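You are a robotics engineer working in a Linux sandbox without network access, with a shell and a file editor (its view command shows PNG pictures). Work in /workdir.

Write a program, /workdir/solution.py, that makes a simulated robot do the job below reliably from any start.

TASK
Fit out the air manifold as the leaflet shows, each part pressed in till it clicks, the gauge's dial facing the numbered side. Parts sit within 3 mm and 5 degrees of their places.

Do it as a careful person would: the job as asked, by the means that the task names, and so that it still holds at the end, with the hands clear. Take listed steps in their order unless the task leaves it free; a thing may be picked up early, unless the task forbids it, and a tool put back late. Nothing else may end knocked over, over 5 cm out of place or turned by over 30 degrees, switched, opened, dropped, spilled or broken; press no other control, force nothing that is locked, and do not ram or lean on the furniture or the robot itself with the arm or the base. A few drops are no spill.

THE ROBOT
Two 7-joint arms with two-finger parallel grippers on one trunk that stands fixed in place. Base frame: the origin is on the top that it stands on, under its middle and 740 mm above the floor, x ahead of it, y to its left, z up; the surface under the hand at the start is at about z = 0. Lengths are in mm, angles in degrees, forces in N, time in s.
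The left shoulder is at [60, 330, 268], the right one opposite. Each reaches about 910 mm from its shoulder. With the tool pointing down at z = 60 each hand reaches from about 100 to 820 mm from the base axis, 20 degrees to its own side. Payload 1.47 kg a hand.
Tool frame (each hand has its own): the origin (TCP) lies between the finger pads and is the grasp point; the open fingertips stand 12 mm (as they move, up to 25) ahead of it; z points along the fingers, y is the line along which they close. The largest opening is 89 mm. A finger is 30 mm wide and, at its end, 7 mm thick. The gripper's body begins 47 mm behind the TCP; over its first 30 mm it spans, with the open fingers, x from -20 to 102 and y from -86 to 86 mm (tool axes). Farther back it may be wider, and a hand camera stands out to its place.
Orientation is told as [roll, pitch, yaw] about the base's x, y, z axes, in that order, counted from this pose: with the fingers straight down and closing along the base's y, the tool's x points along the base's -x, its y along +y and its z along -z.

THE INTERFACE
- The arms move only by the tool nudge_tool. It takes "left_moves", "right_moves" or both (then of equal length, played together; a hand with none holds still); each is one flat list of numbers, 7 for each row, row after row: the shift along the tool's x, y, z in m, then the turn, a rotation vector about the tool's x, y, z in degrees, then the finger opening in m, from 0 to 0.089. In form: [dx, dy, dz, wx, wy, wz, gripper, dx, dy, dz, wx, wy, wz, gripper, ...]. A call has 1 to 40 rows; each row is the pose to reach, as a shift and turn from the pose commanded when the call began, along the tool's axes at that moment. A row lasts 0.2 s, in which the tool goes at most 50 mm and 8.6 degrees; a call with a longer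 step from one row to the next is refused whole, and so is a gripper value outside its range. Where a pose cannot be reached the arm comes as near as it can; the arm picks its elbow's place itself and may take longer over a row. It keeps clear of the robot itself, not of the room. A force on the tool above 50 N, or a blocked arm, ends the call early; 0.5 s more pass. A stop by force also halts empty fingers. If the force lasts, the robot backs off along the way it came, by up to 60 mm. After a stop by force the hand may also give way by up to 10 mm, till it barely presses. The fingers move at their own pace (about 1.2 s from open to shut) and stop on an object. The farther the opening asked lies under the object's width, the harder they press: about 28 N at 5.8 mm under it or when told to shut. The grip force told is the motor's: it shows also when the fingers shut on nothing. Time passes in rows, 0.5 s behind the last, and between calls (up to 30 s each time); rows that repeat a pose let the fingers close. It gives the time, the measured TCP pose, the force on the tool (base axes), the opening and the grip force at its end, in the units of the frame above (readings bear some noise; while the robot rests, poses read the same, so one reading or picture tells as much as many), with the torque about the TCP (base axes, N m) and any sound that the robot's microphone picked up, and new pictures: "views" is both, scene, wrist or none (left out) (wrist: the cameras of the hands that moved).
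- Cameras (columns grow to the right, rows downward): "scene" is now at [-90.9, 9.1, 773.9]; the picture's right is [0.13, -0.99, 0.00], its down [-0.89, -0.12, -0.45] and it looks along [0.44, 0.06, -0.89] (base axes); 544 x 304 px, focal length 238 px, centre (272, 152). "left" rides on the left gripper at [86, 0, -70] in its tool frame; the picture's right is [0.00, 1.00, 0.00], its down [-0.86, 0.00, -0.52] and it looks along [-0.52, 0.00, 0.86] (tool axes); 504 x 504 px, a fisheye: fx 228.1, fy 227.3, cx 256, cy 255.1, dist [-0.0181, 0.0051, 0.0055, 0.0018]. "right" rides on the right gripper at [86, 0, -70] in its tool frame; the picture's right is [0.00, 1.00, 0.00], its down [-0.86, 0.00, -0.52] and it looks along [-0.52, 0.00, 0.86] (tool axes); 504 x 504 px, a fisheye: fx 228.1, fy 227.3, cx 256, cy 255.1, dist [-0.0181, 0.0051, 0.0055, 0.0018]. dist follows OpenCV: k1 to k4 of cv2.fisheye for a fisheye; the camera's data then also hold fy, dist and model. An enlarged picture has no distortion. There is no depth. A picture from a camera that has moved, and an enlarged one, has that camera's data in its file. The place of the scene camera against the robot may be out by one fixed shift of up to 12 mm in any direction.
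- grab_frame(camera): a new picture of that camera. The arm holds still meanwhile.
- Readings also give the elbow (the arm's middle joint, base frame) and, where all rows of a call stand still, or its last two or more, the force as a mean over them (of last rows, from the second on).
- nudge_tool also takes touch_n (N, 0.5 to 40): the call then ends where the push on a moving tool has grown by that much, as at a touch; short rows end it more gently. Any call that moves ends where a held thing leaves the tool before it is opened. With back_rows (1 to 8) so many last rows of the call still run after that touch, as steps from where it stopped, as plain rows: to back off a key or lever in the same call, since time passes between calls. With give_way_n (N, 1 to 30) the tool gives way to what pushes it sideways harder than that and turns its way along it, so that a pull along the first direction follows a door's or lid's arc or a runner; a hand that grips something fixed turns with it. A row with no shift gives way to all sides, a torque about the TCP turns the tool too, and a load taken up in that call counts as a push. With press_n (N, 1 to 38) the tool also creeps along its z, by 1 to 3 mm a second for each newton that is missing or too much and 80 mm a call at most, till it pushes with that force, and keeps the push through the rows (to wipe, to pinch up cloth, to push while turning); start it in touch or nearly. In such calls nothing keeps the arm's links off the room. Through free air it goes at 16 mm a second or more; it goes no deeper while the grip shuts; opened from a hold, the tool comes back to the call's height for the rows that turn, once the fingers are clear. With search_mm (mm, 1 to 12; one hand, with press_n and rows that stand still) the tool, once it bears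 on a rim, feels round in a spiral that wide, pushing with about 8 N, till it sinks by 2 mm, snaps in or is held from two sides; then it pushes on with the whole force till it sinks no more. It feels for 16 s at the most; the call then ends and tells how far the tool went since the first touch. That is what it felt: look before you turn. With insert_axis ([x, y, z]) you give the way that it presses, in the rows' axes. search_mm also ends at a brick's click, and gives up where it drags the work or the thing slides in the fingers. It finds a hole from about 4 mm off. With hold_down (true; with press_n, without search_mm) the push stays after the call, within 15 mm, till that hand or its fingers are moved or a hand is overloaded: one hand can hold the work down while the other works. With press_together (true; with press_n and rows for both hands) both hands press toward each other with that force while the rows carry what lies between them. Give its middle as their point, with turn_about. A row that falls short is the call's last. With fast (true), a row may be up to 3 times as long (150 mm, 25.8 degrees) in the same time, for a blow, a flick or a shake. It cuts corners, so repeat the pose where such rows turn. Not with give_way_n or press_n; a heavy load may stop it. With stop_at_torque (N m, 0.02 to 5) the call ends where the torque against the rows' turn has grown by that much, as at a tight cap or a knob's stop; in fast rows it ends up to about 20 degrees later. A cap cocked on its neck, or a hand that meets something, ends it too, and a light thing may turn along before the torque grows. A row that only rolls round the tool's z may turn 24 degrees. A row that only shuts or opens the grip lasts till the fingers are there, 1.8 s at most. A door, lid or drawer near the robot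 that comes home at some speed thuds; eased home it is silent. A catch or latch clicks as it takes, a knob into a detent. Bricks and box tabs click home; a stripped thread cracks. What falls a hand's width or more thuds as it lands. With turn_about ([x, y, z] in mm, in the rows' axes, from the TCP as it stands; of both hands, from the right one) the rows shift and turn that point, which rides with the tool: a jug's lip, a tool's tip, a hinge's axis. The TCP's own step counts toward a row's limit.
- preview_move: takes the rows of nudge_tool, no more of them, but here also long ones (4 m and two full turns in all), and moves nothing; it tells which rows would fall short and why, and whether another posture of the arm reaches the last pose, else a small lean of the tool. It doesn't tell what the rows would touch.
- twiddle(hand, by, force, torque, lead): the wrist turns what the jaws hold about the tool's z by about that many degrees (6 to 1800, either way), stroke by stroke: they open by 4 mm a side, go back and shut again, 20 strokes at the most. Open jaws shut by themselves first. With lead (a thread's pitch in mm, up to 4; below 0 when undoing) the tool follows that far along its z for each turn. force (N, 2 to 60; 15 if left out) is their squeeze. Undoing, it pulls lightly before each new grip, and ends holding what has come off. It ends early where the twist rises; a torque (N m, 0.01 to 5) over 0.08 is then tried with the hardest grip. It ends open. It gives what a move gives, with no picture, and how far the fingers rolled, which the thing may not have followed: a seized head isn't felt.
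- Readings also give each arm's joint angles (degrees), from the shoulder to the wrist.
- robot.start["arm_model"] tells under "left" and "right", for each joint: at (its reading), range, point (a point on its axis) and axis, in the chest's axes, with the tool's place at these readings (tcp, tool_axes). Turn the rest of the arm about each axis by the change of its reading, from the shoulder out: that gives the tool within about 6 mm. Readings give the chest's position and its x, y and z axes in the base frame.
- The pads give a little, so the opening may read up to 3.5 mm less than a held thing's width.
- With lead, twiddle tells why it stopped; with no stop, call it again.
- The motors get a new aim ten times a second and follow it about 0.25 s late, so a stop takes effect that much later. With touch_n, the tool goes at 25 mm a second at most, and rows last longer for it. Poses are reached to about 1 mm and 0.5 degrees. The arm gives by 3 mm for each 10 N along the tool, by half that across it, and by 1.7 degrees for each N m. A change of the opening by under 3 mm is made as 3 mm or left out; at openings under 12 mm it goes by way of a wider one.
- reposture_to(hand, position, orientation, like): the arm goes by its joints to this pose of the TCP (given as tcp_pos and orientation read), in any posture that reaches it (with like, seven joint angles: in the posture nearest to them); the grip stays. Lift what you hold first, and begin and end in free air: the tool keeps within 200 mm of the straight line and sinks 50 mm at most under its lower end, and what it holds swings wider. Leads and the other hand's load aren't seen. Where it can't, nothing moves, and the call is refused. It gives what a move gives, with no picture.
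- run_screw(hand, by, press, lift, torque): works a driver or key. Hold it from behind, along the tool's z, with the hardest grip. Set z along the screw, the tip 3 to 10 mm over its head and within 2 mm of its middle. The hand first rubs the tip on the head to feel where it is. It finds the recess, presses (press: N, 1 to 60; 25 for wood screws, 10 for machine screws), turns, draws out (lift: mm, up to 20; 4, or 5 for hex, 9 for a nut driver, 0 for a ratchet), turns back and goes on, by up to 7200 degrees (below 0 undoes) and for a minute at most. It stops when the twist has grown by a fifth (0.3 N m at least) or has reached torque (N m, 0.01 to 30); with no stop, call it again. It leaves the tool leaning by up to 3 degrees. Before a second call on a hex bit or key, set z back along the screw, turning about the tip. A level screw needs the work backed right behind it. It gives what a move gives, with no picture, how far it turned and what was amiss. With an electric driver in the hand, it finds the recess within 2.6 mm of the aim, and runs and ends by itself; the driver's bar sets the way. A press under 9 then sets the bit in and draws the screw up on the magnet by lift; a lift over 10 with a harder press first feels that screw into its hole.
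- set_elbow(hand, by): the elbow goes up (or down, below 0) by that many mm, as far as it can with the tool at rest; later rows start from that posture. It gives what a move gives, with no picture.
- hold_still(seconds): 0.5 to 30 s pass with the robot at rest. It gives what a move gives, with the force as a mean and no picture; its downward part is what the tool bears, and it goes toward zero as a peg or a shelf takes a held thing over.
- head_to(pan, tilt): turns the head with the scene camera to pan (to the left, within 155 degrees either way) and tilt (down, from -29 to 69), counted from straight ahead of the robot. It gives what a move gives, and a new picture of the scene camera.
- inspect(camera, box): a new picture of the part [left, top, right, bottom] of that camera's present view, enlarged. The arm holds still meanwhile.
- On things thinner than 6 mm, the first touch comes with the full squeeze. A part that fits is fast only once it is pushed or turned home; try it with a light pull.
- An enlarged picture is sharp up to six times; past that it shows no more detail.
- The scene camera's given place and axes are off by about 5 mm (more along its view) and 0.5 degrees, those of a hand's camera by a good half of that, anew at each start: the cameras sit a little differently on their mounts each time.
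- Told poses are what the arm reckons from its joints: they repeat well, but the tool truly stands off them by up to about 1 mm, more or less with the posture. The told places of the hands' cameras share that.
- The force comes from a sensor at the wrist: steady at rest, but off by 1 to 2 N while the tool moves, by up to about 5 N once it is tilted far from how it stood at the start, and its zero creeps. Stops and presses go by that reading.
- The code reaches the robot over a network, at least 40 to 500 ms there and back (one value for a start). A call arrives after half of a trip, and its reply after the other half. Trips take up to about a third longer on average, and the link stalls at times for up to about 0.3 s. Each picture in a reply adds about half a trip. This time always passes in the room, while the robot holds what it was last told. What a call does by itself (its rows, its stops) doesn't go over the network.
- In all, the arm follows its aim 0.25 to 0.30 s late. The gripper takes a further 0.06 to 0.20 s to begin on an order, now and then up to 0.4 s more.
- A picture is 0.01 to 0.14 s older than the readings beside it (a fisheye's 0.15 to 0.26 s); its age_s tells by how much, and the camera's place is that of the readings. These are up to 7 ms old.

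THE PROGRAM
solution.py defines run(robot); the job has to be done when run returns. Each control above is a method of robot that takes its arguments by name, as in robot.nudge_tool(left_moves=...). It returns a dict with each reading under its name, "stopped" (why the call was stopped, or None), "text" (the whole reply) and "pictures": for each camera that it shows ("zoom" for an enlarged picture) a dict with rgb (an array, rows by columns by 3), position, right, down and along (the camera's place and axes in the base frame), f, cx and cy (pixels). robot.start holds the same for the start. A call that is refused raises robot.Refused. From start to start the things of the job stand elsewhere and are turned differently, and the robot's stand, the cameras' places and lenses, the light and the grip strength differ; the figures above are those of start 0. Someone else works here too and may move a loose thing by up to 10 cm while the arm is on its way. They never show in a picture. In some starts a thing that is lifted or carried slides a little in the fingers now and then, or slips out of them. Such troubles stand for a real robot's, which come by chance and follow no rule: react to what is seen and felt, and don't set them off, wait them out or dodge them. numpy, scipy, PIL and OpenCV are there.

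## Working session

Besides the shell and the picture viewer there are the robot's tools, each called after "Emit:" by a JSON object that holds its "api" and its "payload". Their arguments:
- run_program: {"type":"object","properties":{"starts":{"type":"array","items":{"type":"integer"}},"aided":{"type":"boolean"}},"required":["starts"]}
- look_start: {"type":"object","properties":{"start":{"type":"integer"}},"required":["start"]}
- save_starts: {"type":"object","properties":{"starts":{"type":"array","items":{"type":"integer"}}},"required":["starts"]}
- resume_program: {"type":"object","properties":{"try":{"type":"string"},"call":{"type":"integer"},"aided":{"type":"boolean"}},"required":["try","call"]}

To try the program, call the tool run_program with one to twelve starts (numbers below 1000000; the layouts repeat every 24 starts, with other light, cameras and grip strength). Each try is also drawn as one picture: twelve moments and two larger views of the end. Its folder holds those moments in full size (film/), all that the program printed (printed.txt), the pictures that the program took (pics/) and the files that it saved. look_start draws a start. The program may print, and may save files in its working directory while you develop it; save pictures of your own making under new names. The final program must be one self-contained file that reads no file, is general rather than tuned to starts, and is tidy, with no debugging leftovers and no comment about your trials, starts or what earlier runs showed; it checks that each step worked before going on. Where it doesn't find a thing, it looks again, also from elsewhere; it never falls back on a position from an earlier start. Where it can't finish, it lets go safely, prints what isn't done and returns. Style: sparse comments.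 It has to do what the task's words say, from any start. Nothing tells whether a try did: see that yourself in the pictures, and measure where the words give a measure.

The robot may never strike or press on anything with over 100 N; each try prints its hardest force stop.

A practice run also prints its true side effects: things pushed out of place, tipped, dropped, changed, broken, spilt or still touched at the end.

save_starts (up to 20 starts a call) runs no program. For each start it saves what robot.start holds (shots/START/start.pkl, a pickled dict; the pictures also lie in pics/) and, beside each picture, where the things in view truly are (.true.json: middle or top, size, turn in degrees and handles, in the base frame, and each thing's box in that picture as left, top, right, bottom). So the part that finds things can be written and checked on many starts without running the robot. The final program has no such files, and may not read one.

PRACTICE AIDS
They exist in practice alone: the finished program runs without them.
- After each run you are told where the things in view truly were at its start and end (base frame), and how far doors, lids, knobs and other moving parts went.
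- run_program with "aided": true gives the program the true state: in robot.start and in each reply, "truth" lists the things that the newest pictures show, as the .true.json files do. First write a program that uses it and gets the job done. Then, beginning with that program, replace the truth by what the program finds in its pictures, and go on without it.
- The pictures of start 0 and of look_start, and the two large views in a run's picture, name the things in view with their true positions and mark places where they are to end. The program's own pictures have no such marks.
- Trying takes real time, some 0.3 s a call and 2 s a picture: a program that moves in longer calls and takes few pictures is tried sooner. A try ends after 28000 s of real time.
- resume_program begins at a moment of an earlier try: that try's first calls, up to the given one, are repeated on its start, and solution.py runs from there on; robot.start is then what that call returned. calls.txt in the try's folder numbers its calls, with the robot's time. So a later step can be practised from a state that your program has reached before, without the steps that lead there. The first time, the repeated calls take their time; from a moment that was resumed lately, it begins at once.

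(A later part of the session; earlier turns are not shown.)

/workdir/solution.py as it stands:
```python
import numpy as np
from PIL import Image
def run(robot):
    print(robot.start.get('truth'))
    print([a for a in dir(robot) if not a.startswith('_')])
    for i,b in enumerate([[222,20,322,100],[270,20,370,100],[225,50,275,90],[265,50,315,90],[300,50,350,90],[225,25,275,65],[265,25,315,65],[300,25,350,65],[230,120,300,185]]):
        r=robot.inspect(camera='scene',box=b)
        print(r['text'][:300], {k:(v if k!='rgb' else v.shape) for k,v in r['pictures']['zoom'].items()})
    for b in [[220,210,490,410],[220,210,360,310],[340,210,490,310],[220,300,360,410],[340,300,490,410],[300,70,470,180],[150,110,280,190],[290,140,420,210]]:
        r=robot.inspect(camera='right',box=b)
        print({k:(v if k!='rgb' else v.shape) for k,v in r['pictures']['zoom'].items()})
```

View /workdir/runs/002_start0/film.png

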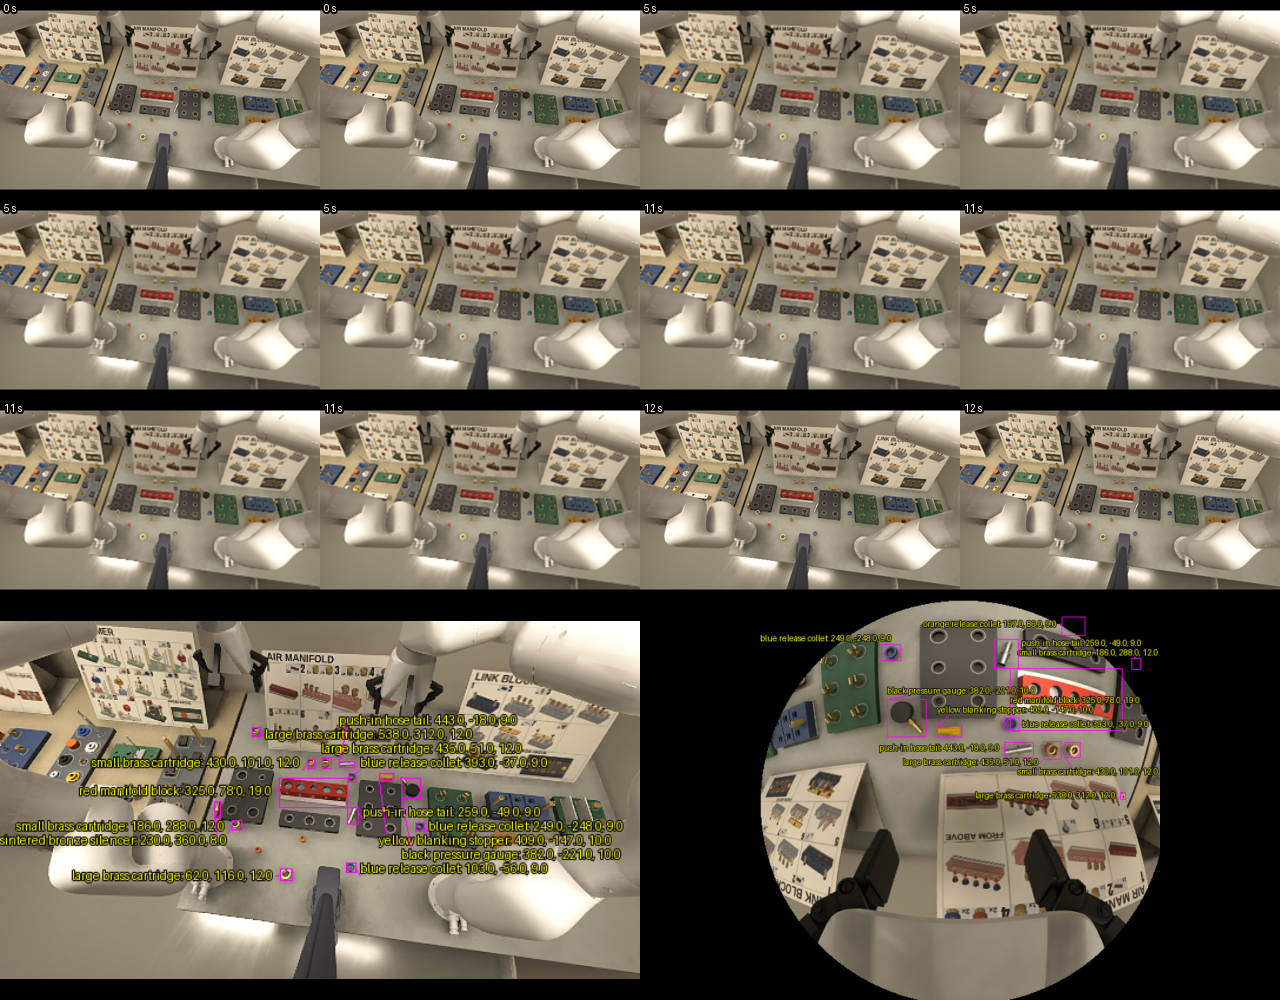

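```bash
cd /workdir; cat > mont.py <<'E'
import sys
from PIL import Image, ImageDraw
def mont(files,out,cols=3,scale=1.0,rot=0,label=True):
    ims=[Image.open(f).convert('RGB').rotate(rot) for f in files]
    w=max(i.width for i in ims);h=max(i.height for i in ims)
    w=int(w*scale);h=int(h*scale)
    rows=(len(ims)+cols-1)//cols
    M=Image.new('RGB',(w*cols,h*rows))
    for k,i in enumerate(ims):
        i=i.resize((int(i.width*scale),int(i.height*scale)),Image.LANCZOS)
        if label: ImageDraw.Draw(i).text((2,2),'/'.join(files[k].split('/')[-3:]).replace('pics/',''),fill=(255,255,0))
        M.paste(i,((k%cols)*w,(k//cols)*h))
    M.save(out)
if __name__=='__main__':
    mont(sys.argv[5:],sys.argv[1],int(sys.argv[2]),float(sys.argv[3]),int(sys.argv[4]))
E
P=runs/002_start0/pics
python3 mont.py /tmp/a.png 3 1 0 $P/00[1-8]_zoom.png $P/010_zoom.png; python3 mont.py /tmp/b.png 3 1 180 $P/01[1-9]_zoom.png
```

```text
(no output)
```

View /tmp/a.png

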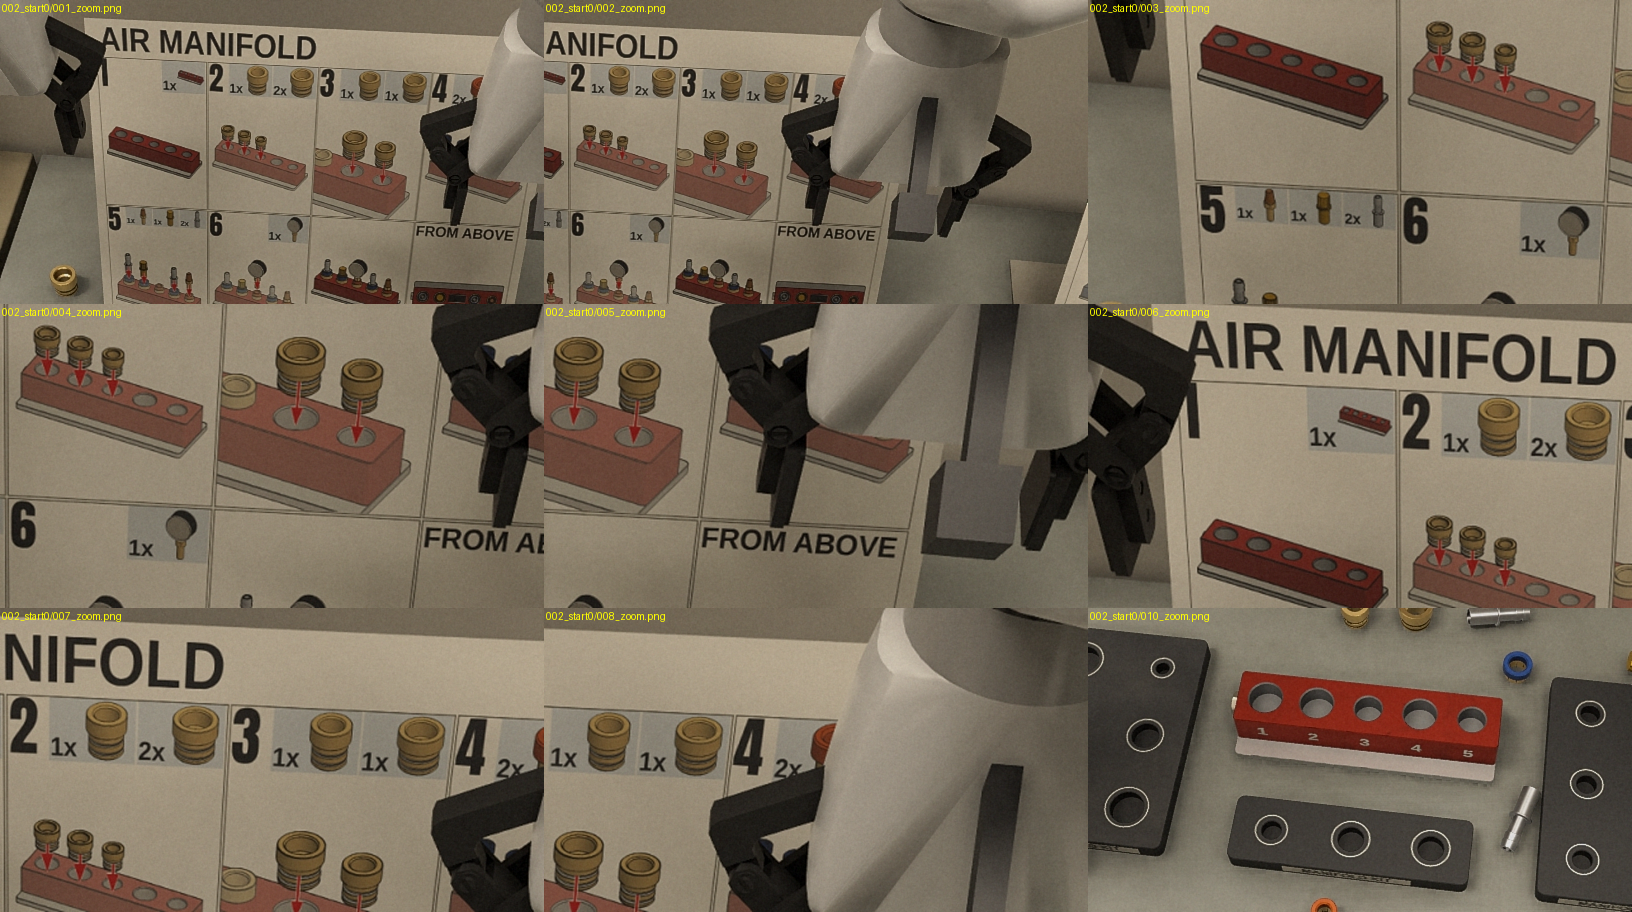

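View /tmp/b.png

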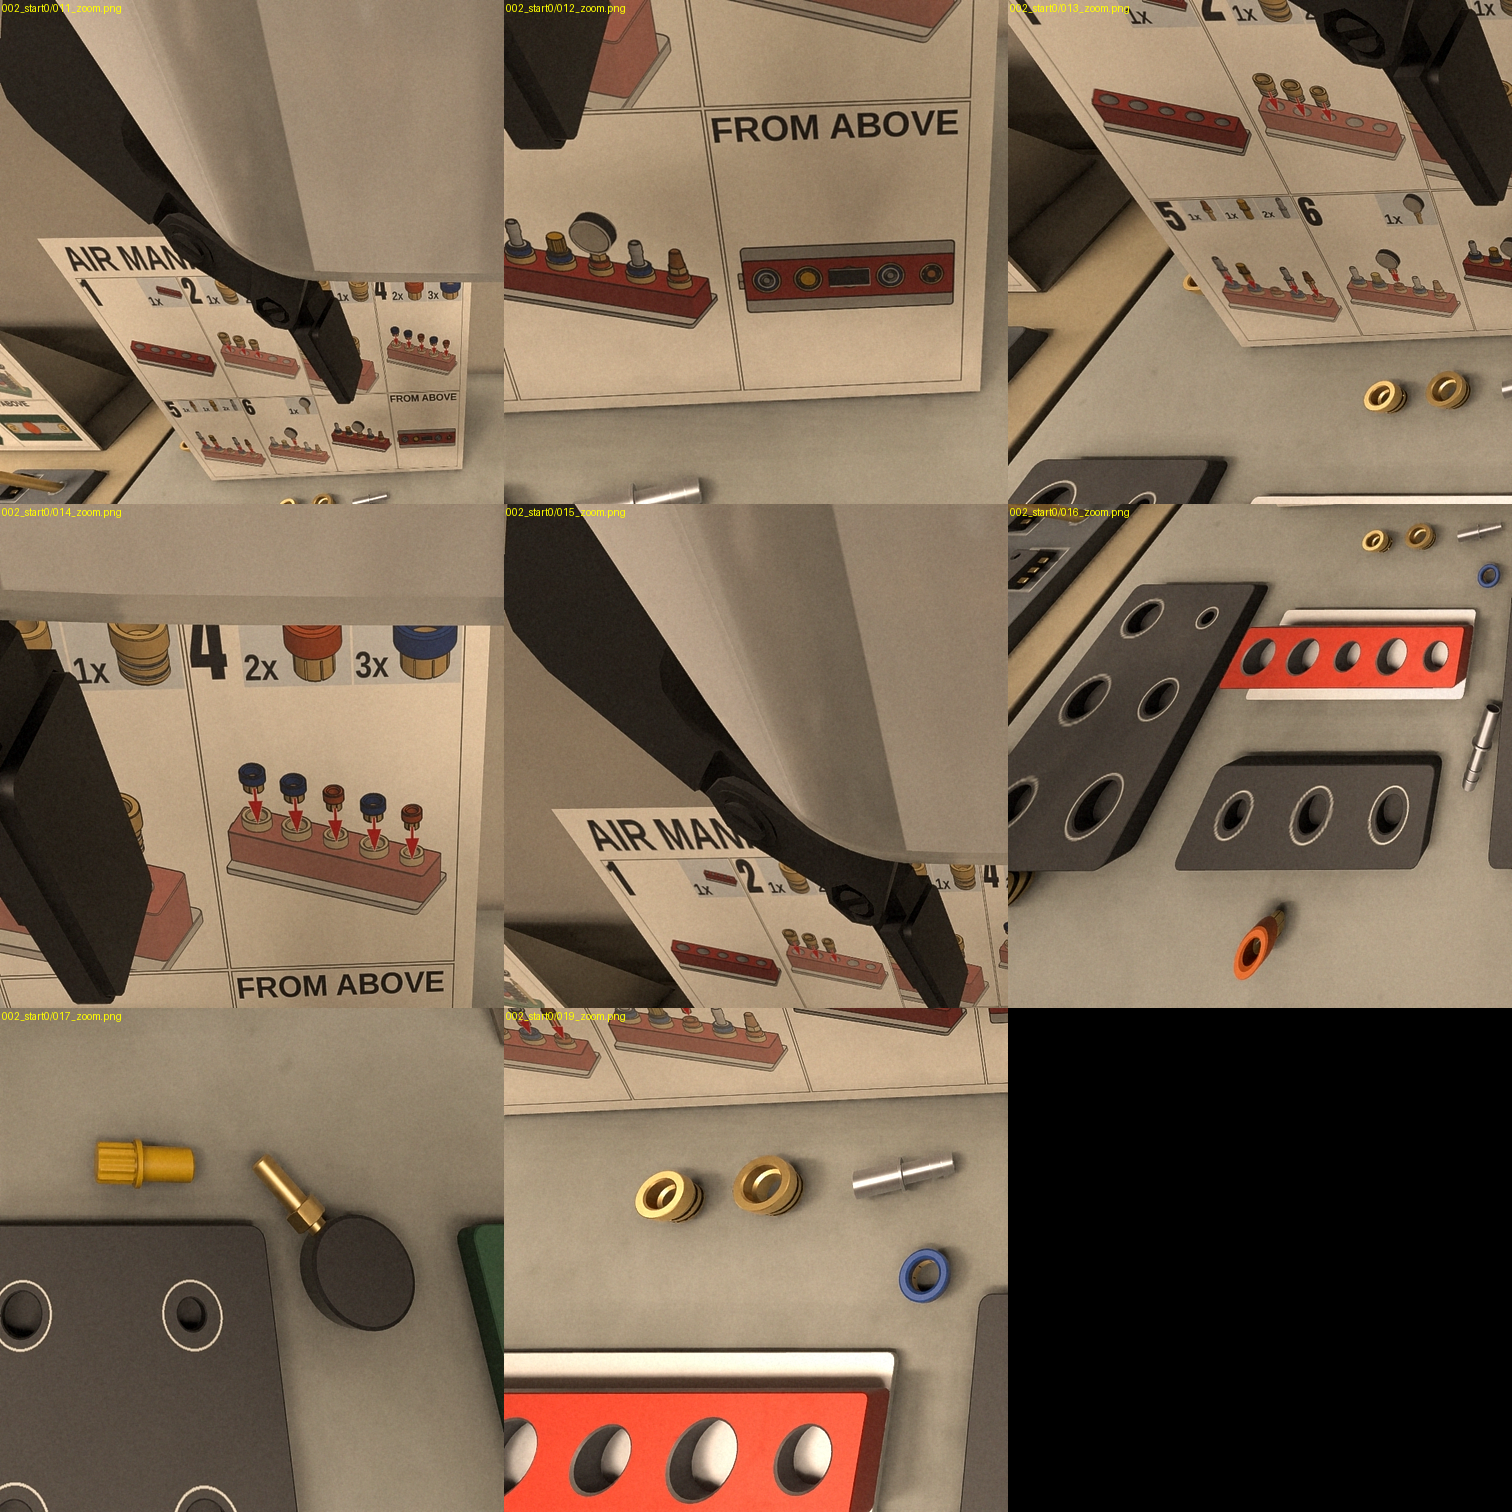

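```bash
cd /workdir; python3 mont.py /tmp/a.png 2 1.6 0 shots/{0,1,2,3,4,5}/pics/000_scene.png; python3 mont.py /tmp/b.png 2 1.6 0 shots/{6,7,8,9,10,11}/pics/000_scene.png
python3 - <<'E'
import pickle
for s in range(12):
    d=pickle.load(open(f'/workdir/shots/{s}/start.pkl','rb'))
    print(s,d['left_tcp_pos'],d['left_orientation'],d['right_tcp_pos'],d['right_orientation'],d['chest position'],d['head pan, tilt'],d['pictures']['scene']['position'],d['pictures']['scene']['f'],d['pictures']['left']['f'],d['left_joint angles'],d['right_joint angles'])
E
```

```text
0 [448.3, 272.4, 300.2] [0.0, 0.0, 0.0] [446.4, -122.9, 265.3] [0.0, 0.0, 0.0] [-0.1, 0.1, 268.0] [7.5, 63.4] [-90.9   9.1 773.9] 238.5 228.1 [71.3, -29.6, -50.7, 121.1, -22.8, 79.5, -151.0] [42.0, -7.4, -13.1, 118.7, -1.8, 68.5, -150.3]
1 [312.9, 481.0, 323.6] [0.0, 0.0, 0.0] [389.5, 46.3, 283.5] [0.0, -0.1, 0.0] [0.1, -0.0, 268.0] [9.4, 63.5] [-91.5  11.4 773.7] 193.4 228.1 [-55.8, -38.5, 17.6, 133.0, 10.9, 84.3, 137.1] [44.2, 4.2, 4.8, 102.9, -0.4, 72.9, -130.9]
2 [388.4, 368.2, 282.7] [-0.1, 0.1, 0.0] [462.1, 18.3, 321.3] [-0.1, 0.1, 0.1] [0.1, -0.0, 268.3] [16.7, 63.9] [-94.   19.7 773.3] 187.9 228.1 [-39.9, -32.9, 26.5, 134.5, 14.5, 76.1, 159.2] [32.1, 10.9, 10.0, 88.4, -1.9, 81.0, -137.9]
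3 [341.1, 192.1, 336.9] [0.0, 0.0, 0.0] [442.1, -136.9, 273.4] [0.0, 0.0, 0.0] [0.0, 0.0, 268.1] [13.5, 65.3] [-95.1  15.6 771.5] 231.7 228.1 [52.3, -34.5, -18.7, 128.2, -10.6, 85.0, -142.4] [59.2, -11.0, -30.0, 119.6, -5.8, 70.0, -148.4]
4 [380.0, 263.8, 331.4] [0.2, 0.0, 0.0] [382.2, -86.5, 304.9] [0.0, 0.0, -0.2] [-0.1, 0.1, 268.1] [-1.9, 62.6] [-89.3  -2.4 774.8] 198.0 228.1 [81.5, -50.0, -44.1, 125.0, -32.5, 94.8, -133.4] [44.6, -14.7, -6.7, 119.4, -1.7, 75.2, -141.2]
5 [342.2, 190.7, 346.8] [0.1, 0.0, 0.0] [377.6, -103.2, 335.9] [0.0, 0.0, 0.0] [-0.1, -0.1, 268.0] [20.7, 66.9] [-99.7  22.8 769.8] 193.5 228.1 [52.2, -33.8, -18.4, 126.2, -10.2, 86.4, -142.6] [49.0, -17.6, -11.4, 116.7, -3.5, 80.5, -141.3]
6 [411.5, 490.7, 315.3] [-0.1, 0.1, 0.0] [462.6, 19.4, 305.7] [0.0, 0.0, 0.0] [0.0, -0.1, 268.0] [30.3, 62.5] [-98.8  35.8 774.9] 241.4 228.1 [-43.1, -18.7, 15.8, 120.7, 5.1, 77.5, 150.7] [34.8, 10.8, 7.0, 91.0, -1.4, 78.3, -138.1]
7 [371.7, 490.0, 304.2] [0.0, -0.1, 0.1] [458.8, 59.3, 257.8] [0.0, 0.0, 0.0] [0.0, -0.1, 267.9] [11.1, 63.6] [-92.   13.3 773.6] 227.0 228.1 [-48.8, -26.6, 17.5, 128.5, 8.0, 77.1, 145.2] [40.7, 16.1, 4.2, 91.6, -1.2, 72.3, -134.9]
8 [328.9, 212.9, 353.0] [-0.1, -0.1, 0.0] [443.4, -133.0, 249.1] [0.0, 0.0, 0.0] [-0.2, -0.0, 268.0] [1.6, 65.7] [-93.8   1.9 771.1] 249.6 228.1 [51.1, -38.4, -18.3, 127.8, -11.3, 89.1, -143.3] [52.3, -8.9, -23.8, 122.2, -3.9, 66.0, -149.6]
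9 [405.0, 223.5, 267.9] [0.0, 0.0, 0.0] [446.9, -120.3, 270.9] [-0.1, 0.0, 0.2] [0.0, -0.1, 267.9] [-2.3, 64.7] [-92.4  -2.7 772.2] 241.4 228.1 [36.9, -23.6, -17.0, 132.3, -7.1, 70.5, -156.4] [42.1, -7.2, -12.9, 117.5, -1.9, 69.6, -150.2]
10 [390.8, 247.8, 313.6] [0.0, 0.0, 0.1] [387.3, -58.4, 318.6] [0.0, 0.0, 0.0] [0.0, 0.1, 268.1] [13.6, 67.3] [-98.   15.  769.2] 236.0 228.1 [52.0, -31.9, -29.2, 128.0, -15.1, 80.8, -150.9] [35.6, -10.5, 3.7, 113.3, 0.7, 77.2, -140.9]
11 [365.4, 418.0, 312.9] [0.0, 0.0, 0.0] [389.1, 46.3, 277.5] [0.0, 0.0, 0.0] [0.0, 0.0, 268.0] [43.3, 59.9] [-105.7   51.1  778.2] 196.1 228.1 [-34.8, -32.9, 14.2, 131.9, 7.8, 80.2, 155.8] [45.1, 4.3, 3.9, 103.7, -0.3, 72.0, -130.9]
```

View /tmp/a.png

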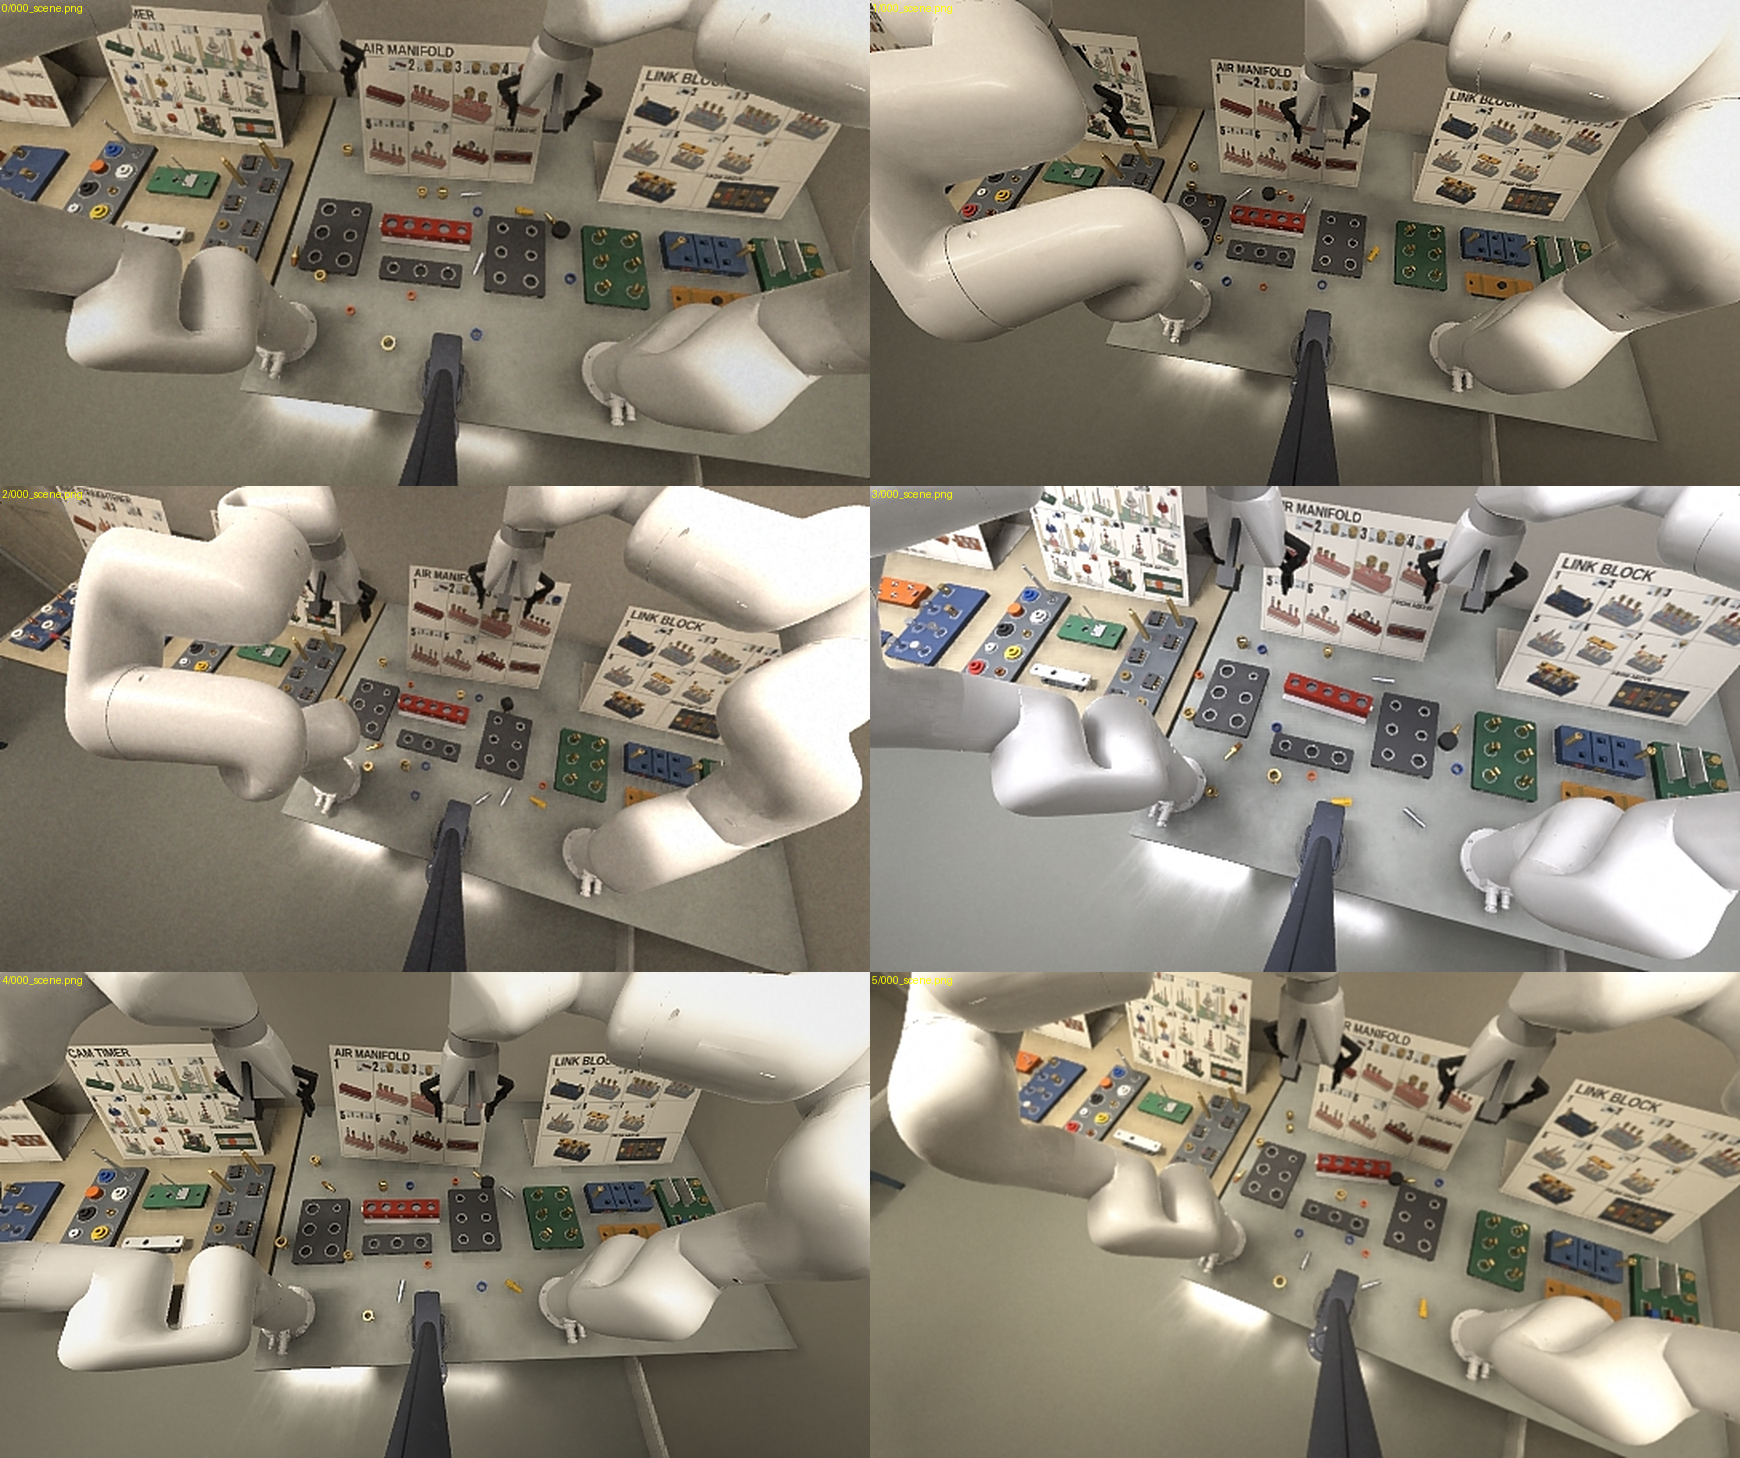

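View /tmp/b.png

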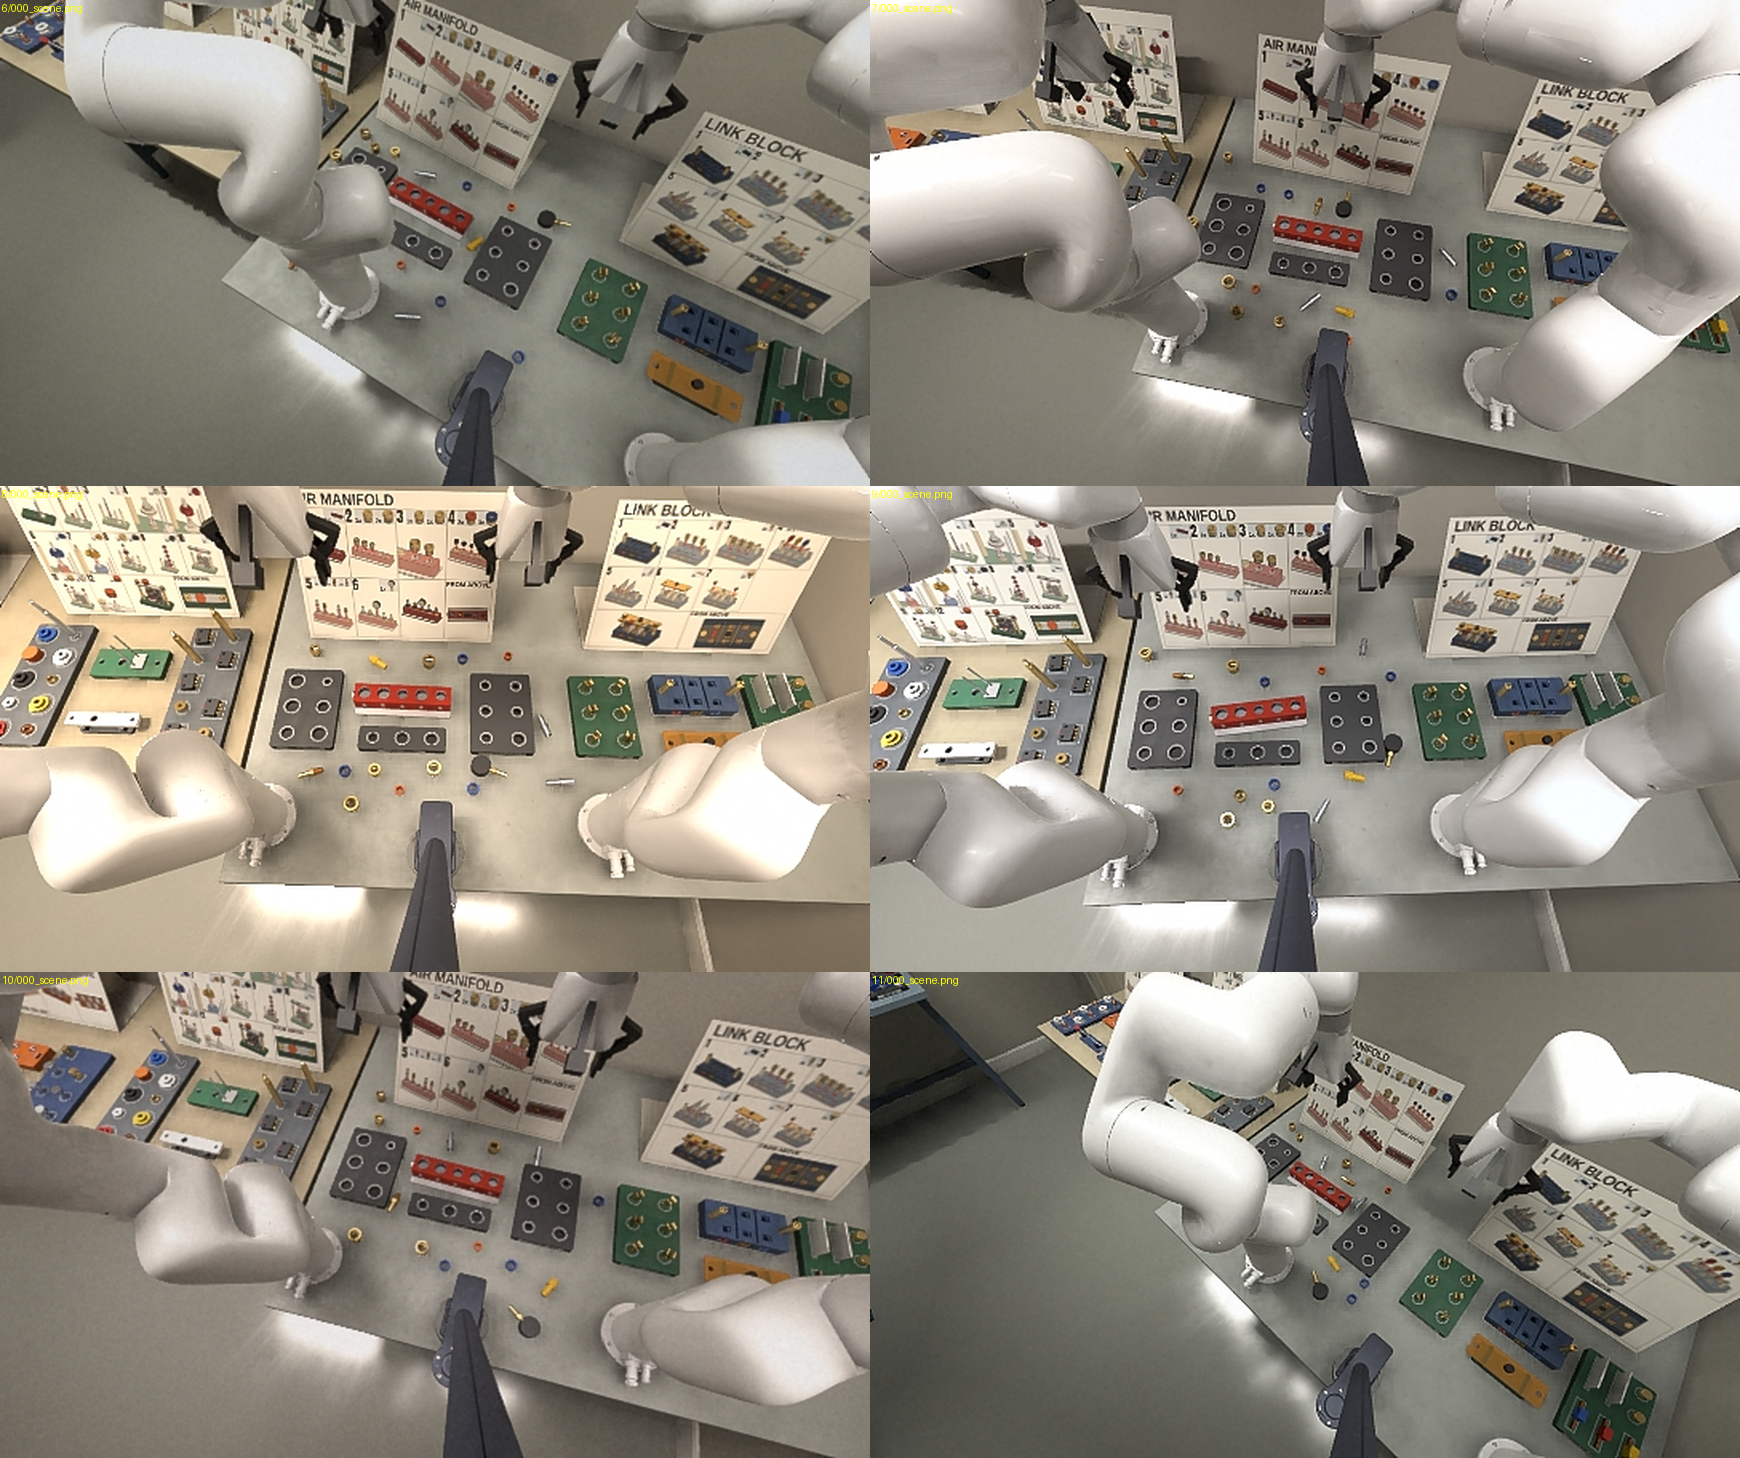

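```bash
mkdir -p /workdir/dev; cd /workdir; cat > dev/base.py <<'E'
import numpy as np, cv2, pickle
from scipy.spatial.transform import Rotation as Rot
np.set_printoptions(precision=2,suppress=True,linewidth=200)
R0=np.diag([-1.,1.,-1.])
def rpy(r,p,y): return Rot.from_euler('xyz',[r,p,y],degrees=True).as_matrix()@R0
def to_rpy(R): return Rot.from_matrix(R@R0.T).as_euler('xyz',degrees=True)
def rv(v): return Rot.from_rotvec(np.array(v,float),degrees=True).as_matrix()
def down(yaw,tilt=0): return rpy(0,0,yaw)@rv([0,tilt,0])
class B:
    def __init__(s,robot):
        s.r=robot; s.st=dict(robot.start); s.g={h:s.st[h+'_grip_width'] for h in('left','right')}; s.pics=[]
    def call(s,n,**k):
        r=getattr(s.r,n)(**k); s.st.update({a:b for a,b in r.items()}); return r
    def pose(s,h): return np.array(s.st[h+'_tcp_pos']),rpy(*s.st[h+'_orientation'])
    def rows(s,h,p,R,g=None,v=40,w=8,hold=1):
        p0,Ra=s.pose(h)
        if g is None: g=s.g[h]
        d=Ra.T@(np.array(p,float)-p0); a=Rot.from_matrix(Ra.T@R).as_rotvec(degrees=True)
        n=int(max(1,np.ceil(np.linalg.norm(d)/v),np.ceil(np.linalg.norm(a)/w)))
        out=[]
        for i in list(range(1,n+1))+[n]*hold: out+=list(d*i/n/1000)+list(a*i/n)+[min(g,89)/1000]
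        return [float(x) for x in out]
    def go(s,h,p,R=None,g=None,v=40,w=8,hold=1,show=True,**k):
        if R is None: R=s.pose(h)[1]
        r=s.call('nudge_tool',**{h+'_moves':s.rows(h,p,R,g,v,w,hold)},**k)
        if g is not None: s.g[h]=g
        if show: s.show(h,r,p,R)
        return r
    def show(s,h,r,p=None,R=None):
        q,Q=s.pose(h)
        e='' if p is None else f'err {q-p} {Rot.from_matrix(Q@R.T).as_rotvec(degrees=True)}'
        extra=[l for l in r['text'].split('\n') if not l.startswith(('left_','right_','time','chest','head pan'))]
        print(h,q,s.st[h+'_orientation'],e,'F',s.st[h+'_force'],'w',s.st[h+'_grip_width'],s.st[h+'_gripper_force'],'q',s.st[h+'_joint angles'],r['stopped'],extra)
    def keep(s,r,tag=''):
        for c,p in r['pictures'].items():
            s.pics.append(dict(tag=tag,cam=c,pic=p,st={k:v for k,v in s.st.items() if k not in('pictures','text')}))
        return r
    def grab(s,c,tag=''): return s.keep(s.call('grab_frame',camera=c),tag)['pictures'][c]
    def zoom(s,c,box,tag=''): return s.keep(s.call('inspect',camera=c,box=[int(round(b)) for b in box]),tag+'@'+c)['pictures']['zoom']
    def save(s): pickle.dump(s.pics,open('pics.pkl','wb'))
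    def cam(s,h):
        p,R=s.pose(h); a=np.radians(31.15)
        C=R@np.array([[0,1,0],[-np.cos(a),0,-np.sin(a)],[-np.sin(a),0,np.cos(a)]]).T
        return dict(position=p+R@[86,0,-70],right=C[:,0],down=C[:,1],along=C[:,2],f=228.1,fy=227.3,cx=256,cy=255.1,dist=np.array([-0.0181,0.0051,0.0055,0.0018]),model='fisheye')
    def zoom_at(s,h,X,half=42,tag=''):
        u=proj(s.cam(h),X)[0]; u=np.clip(u,half,504-half)
        return s.zoom(h,[u[0]-half,u[1]-half,u[0]+half,u[1]+half],tag)
    def aim(s,h,X,dist,yaw,tilt=0,**k):
        R=down(yaw,tilt); a=np.radians(31.15)
        p=np.array(X,float)-R@(np.array([86,0,-70])+dist*np.array([-np.sin(a),0,np.cos(a)]))
        return s.go(h,p,R,**k)
def proj(c,X):
    X=np.atleast_2d(np.array(X,float))-c['position']
    x,y,z=X@c['right'],X@c['down'],X@c['along']
    if c.get('model')=='fisheye':
        r=np.hypot(x,y)+1e-9; t=np.arctan2(r,z); k=c['dist']
        d=t*(1+k[0]*t**2+k[1]*t**4+k[2]*t**6+k[3]*t**8)/r
        return np.c_[c['cx']+c['f']*x*d,c['cy']+c['fy']*y*d]
    return np.c_[c['cx']+c['f']*x/z,c['cy']+c['f']*y/z]
def truth(robot,name): return [t for t in robot.start['truth'] if name in t['name']]
E
cat > dev/x.sh <<'E'
#!/bin/bash
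cat /workdir/dev/base.py - > /workdir/solution.py
E
chmod +x dev/x.sh; dev/x.sh <<'E'
def run(robot):
    b=B(robot)
    h='right'
    r=b.go(h,[350,-150,250],down(0)); print(r['text']); print(list(r.keys()))
    r=b.call('preview_move',right_moves=b.rows(h,[100,-250,30],down(0),v=1000,w=100,hold=0)); print(r['text']); print(list(r.keys()))
    r=b.call('preview_move',right_moves=b.rows(h,[100,-250,30],down(0),hold=0)); print(r['text'])
    r=b.call('preview_move',right_moves=b.rows(h,[200,-50,30],down(90),hold=0)); print(r['text'])
    b.go(h,[300,-100,200],down(90))
    b.go(h,[250,-50,200],down(170,-20)); b.grab(h)
    b.go(h,[250,-100,200],down(130,-30)); b.grab(h)
    b.go(h,[300,-100,200],down(90)); b.grab(h)
    b.go(h,[350,-150,200],down(0))
    b.aim(h,[382,-221,10],170,0,30); b.zoom_at(h,[382,-221,10],60)
    b.aim(h,[409,-147,10],170,0,30); b.zoom_at(h,[409,-147,10],42)
    b.aim(h,[259,-49,10],170,0,30); b.zoom_at(h,[259,-49,10],42)
    b.go(h,[350,-150,200],down(0))
    for g in (60,30,12,0):
        b.go(h,[350,-150,200],down(0),g=g,hold=6); b.grab(h)
    b.call('head_to',pan=0,tilt=69)
    b.save()
E
```

```text
(no output)
```

Emit:
{"api": "run_program", "payload": {"starts": [0]}}

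```text
start 0: the program ran to its end; ended at 43 s after 28 calls; force stops 0; side effects: none; picture: runs/003_start0/film.png
truly, at the start (base frame, mm): red manifold block middle [325.0, 78.0, 19.0], turned -90.0 degrees; large brass cartridge middle [62.0, 116.0, 12.0], turned 179.0 degrees; blue release collet middle [103.0, -56.0, 9.0], turned -129.0 degrees; large brass cartridge middle [435.0, 51.0, 12.0], turned 80.0 degrees; blue release collet middle [249.0, -248.0, 9.0], turned 31.0 degrees; small brass cartridge middle [186.0, 288.0, 12.0], turned 177.0 degrees; orange release collet middle [120.0, 207.0, 9.0], turned -18.0 degrees; large brass cartridge middle [538.0, 312.0, 12.0], turned -25.0 degrees; blue release collet middle [393.0, -37.0, 9.0], turned 138.0 degrees; small brass cartridge middle [430.0, 101.0, 12.0], turned -32.0 degrees; orange release collet middle [167.0, 86.0, 9.0], turned 77.0 degrees; push-in hose tail middle [259.0, -49.0, 9.0], turned -134.0 degrees; push-in hose tail middle [443.0, -18.0, 9.0], turned -12.0 degrees; yellow blanking stopper middle [409.0, -147.0, 10.0], turned -91.0 degrees; sintered bronze silencer middle [230.0, 360.0, 8.0], turned -82.0 degrees; black pressure gauge middle [382.0, -221.0, 10.0], turned -51.0 degrees
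truly, at the end (base frame, mm): red manifold block middle [325.0, 78.0, 19.0], turned -90.0 degrees; large brass cartridge middle [62.0, 116.0, 12.0], turned 179.0 degrees; blue release collet middle [103.0, -56.0, 9.0], turned -129.0 degrees; large brass cartridge middle [435.0, 51.0, 12.0], turned 80.0 degrees; blue release collet middle [249.0, -248.0, 9.0], turned 31.0 degrees; small brass cartridge middle [186.0, 288.0, 12.0], turned 177.0 degrees; orange release collet middle [120.0, 207.0, 9.0], turned -18.0 degrees; large brass cartridge middle [538.0, 312.0, 12.0], turned -25.0 degrees; blue release collet middle [393.0, -37.0, 9.0], turned 138.0 degrees; small brass cartridge middle [430.0, 101.0, 12.0], turned -32.0 degrees; orange release collet middle [167.0, 86.0, 9.0], turned 77.0 degrees; push-in hose tail middle [259.0, -49.0, 9.0], turned -134.0 degrees; push-in hose tail middle [443.0, -18.0, 9.0], turned -12.0 degrees; yellow blanking stopper middle [409.0, -147.0, 10.0], turned -91.0 degrees; sintered bronze silencer middle [230.0, 360.0, 8.0], turned -82.0 degrees; black pressure gauge middle [382.0, -221.0, 10.0], turned -51.0 degrees
ort by 7.0 mm and 6.0 degrees)', "right joints allow a turn about the tool's z of: [360.0, 0.0]"]
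right [300.  -99.6 200.6] [0.3, 0.0, 90.1] err [0.  0.4 0.6] [-0.   0.3  0.1] F [-0.4, 0.1, -0.1] w 88.8 0.0 q [148.0, -103.2, -52.9, 137.1, -70.2, 124.4, -163.2] None ["right joints allow a turn about the tool's z of: [360.0, -10.0]"]
right [ 350.1 -149.4  200.3] [0.0, 0.1, -0.3] err [0.1 0.6 0.3] [ 0.   0.1 -0.3] F [0.0, 0.0, -0.3] w 88.8 0.1 q [129.4, -92.3, -57.8, 136.8, -66.9, 113.1, -89.4] None ["right joints allow a turn about the tool's z of: [310.0, -90.0]"]
right [ 418.2 -221.4   75.8] [-0.2, 29.8, 0.0] err [ 0.13 -0.4  -0.54] [-0.17 -0.2   0.1 ] F [-0.2, 0.3, -0.2] w 88.8 0.0 q [126.0, -98.0, -80.0, 113.3, -65.5, 116.3, -112.4] None ["right joints allow a turn about the tool's z of: [330.0, -60.0]"]
right [ 445.2 -146.8   76.8] [0.1, 30.0, 0.1] err [0.13 0.2  0.46] [0.09 0.   0.05] F [0.3, -0.1, -0.3] w 88.8 0.0 q [140.0, -96.4, -80.2, 102.4, -65.6, 113.3, -109.9] None ["right joints allow a turn about the tool's z of: [330.0, -70.0]"]
right [294.9 -49.1  76.7] [0.1, 29.9, 0.1] err [-0.17 -0.1   0.36] [ 0.09 -0.1   0.05] F [0.0, -0.1, -0.1] w 88.8 0.0 q [143.9, -97.1, -83.7, 123.8, -62.1, 99.3, -87.9] None ["right joints allow a turn about the tool's z of: [320.0, -90.0]"]
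right [ 350.3 -150.5  200.2] [0.2, 0.0, -0.1] err [ 0.3 -0.5  0.2] [ 0.2 -0.  -0.1] F [0.0, 0.1, -0.6] w 88.8 0.1 q [126.3, -88.1, -59.0, 137.3, -64.9, 108.7, -91.5] None ["right joints allow a turn about the tool's z of: [310.0, -90.0]"]
right [ 350.3 -150.2  199.9] [0.2, 0.0, -0.1] err [ 0.3 -0.2 -0.1] [ 0.2 -0.  -0.1] F [-0.1, 0.1, -0.2] w 60.0 0.1 q [126.4, -88.0, -59.1, 137.3, -64.9, 108.7, -91.5] None ["right joints allow a turn about the tool's z of: [310.0, -90.0]"]
right [ 350.2 -149.2  199.9] [-0.3, 0.0, -0.1] err [ 0.2  0.8 -0.1] [-0.3  0.  -0.1] F [0.1, 0.1, -0.1] w 30.0 0.0 q [126.8, -87.5, -59.3, 137.0, -64.9, 108.8, -91.2] None ["right joints allow a turn about the tool's z of: [310.0, -90.0]"]
right [ 349.2 -150.   200. ] [-0.3, 0.0, 0.4] err [-0.8  0.   0. ] [-0.3 -0.   0.4] F [-0.1, 0.1, -0.4] w 12.0 0.0 q [126.6, -87.6, -59.1, 137.3, -64.8, 108.9, -91.7] None ["right joints allow a turn about the tool's z of: [310.0, -90.0]"]
right [ 350.  -150.1  199.8] [0.3, 0.1, -0.1] err [ 0.  -0.1 -0.2] [ 0.3  0.1 -0.1] F [-0.2, 0.0, -0.2] w 0.0 23.0 q [126.2, -88.0, -59.2, 137.4, -64.9, 108.4, -91.6] None ["right joints allow a turn about the tool's z of: [310.0, -90.0]"]
```

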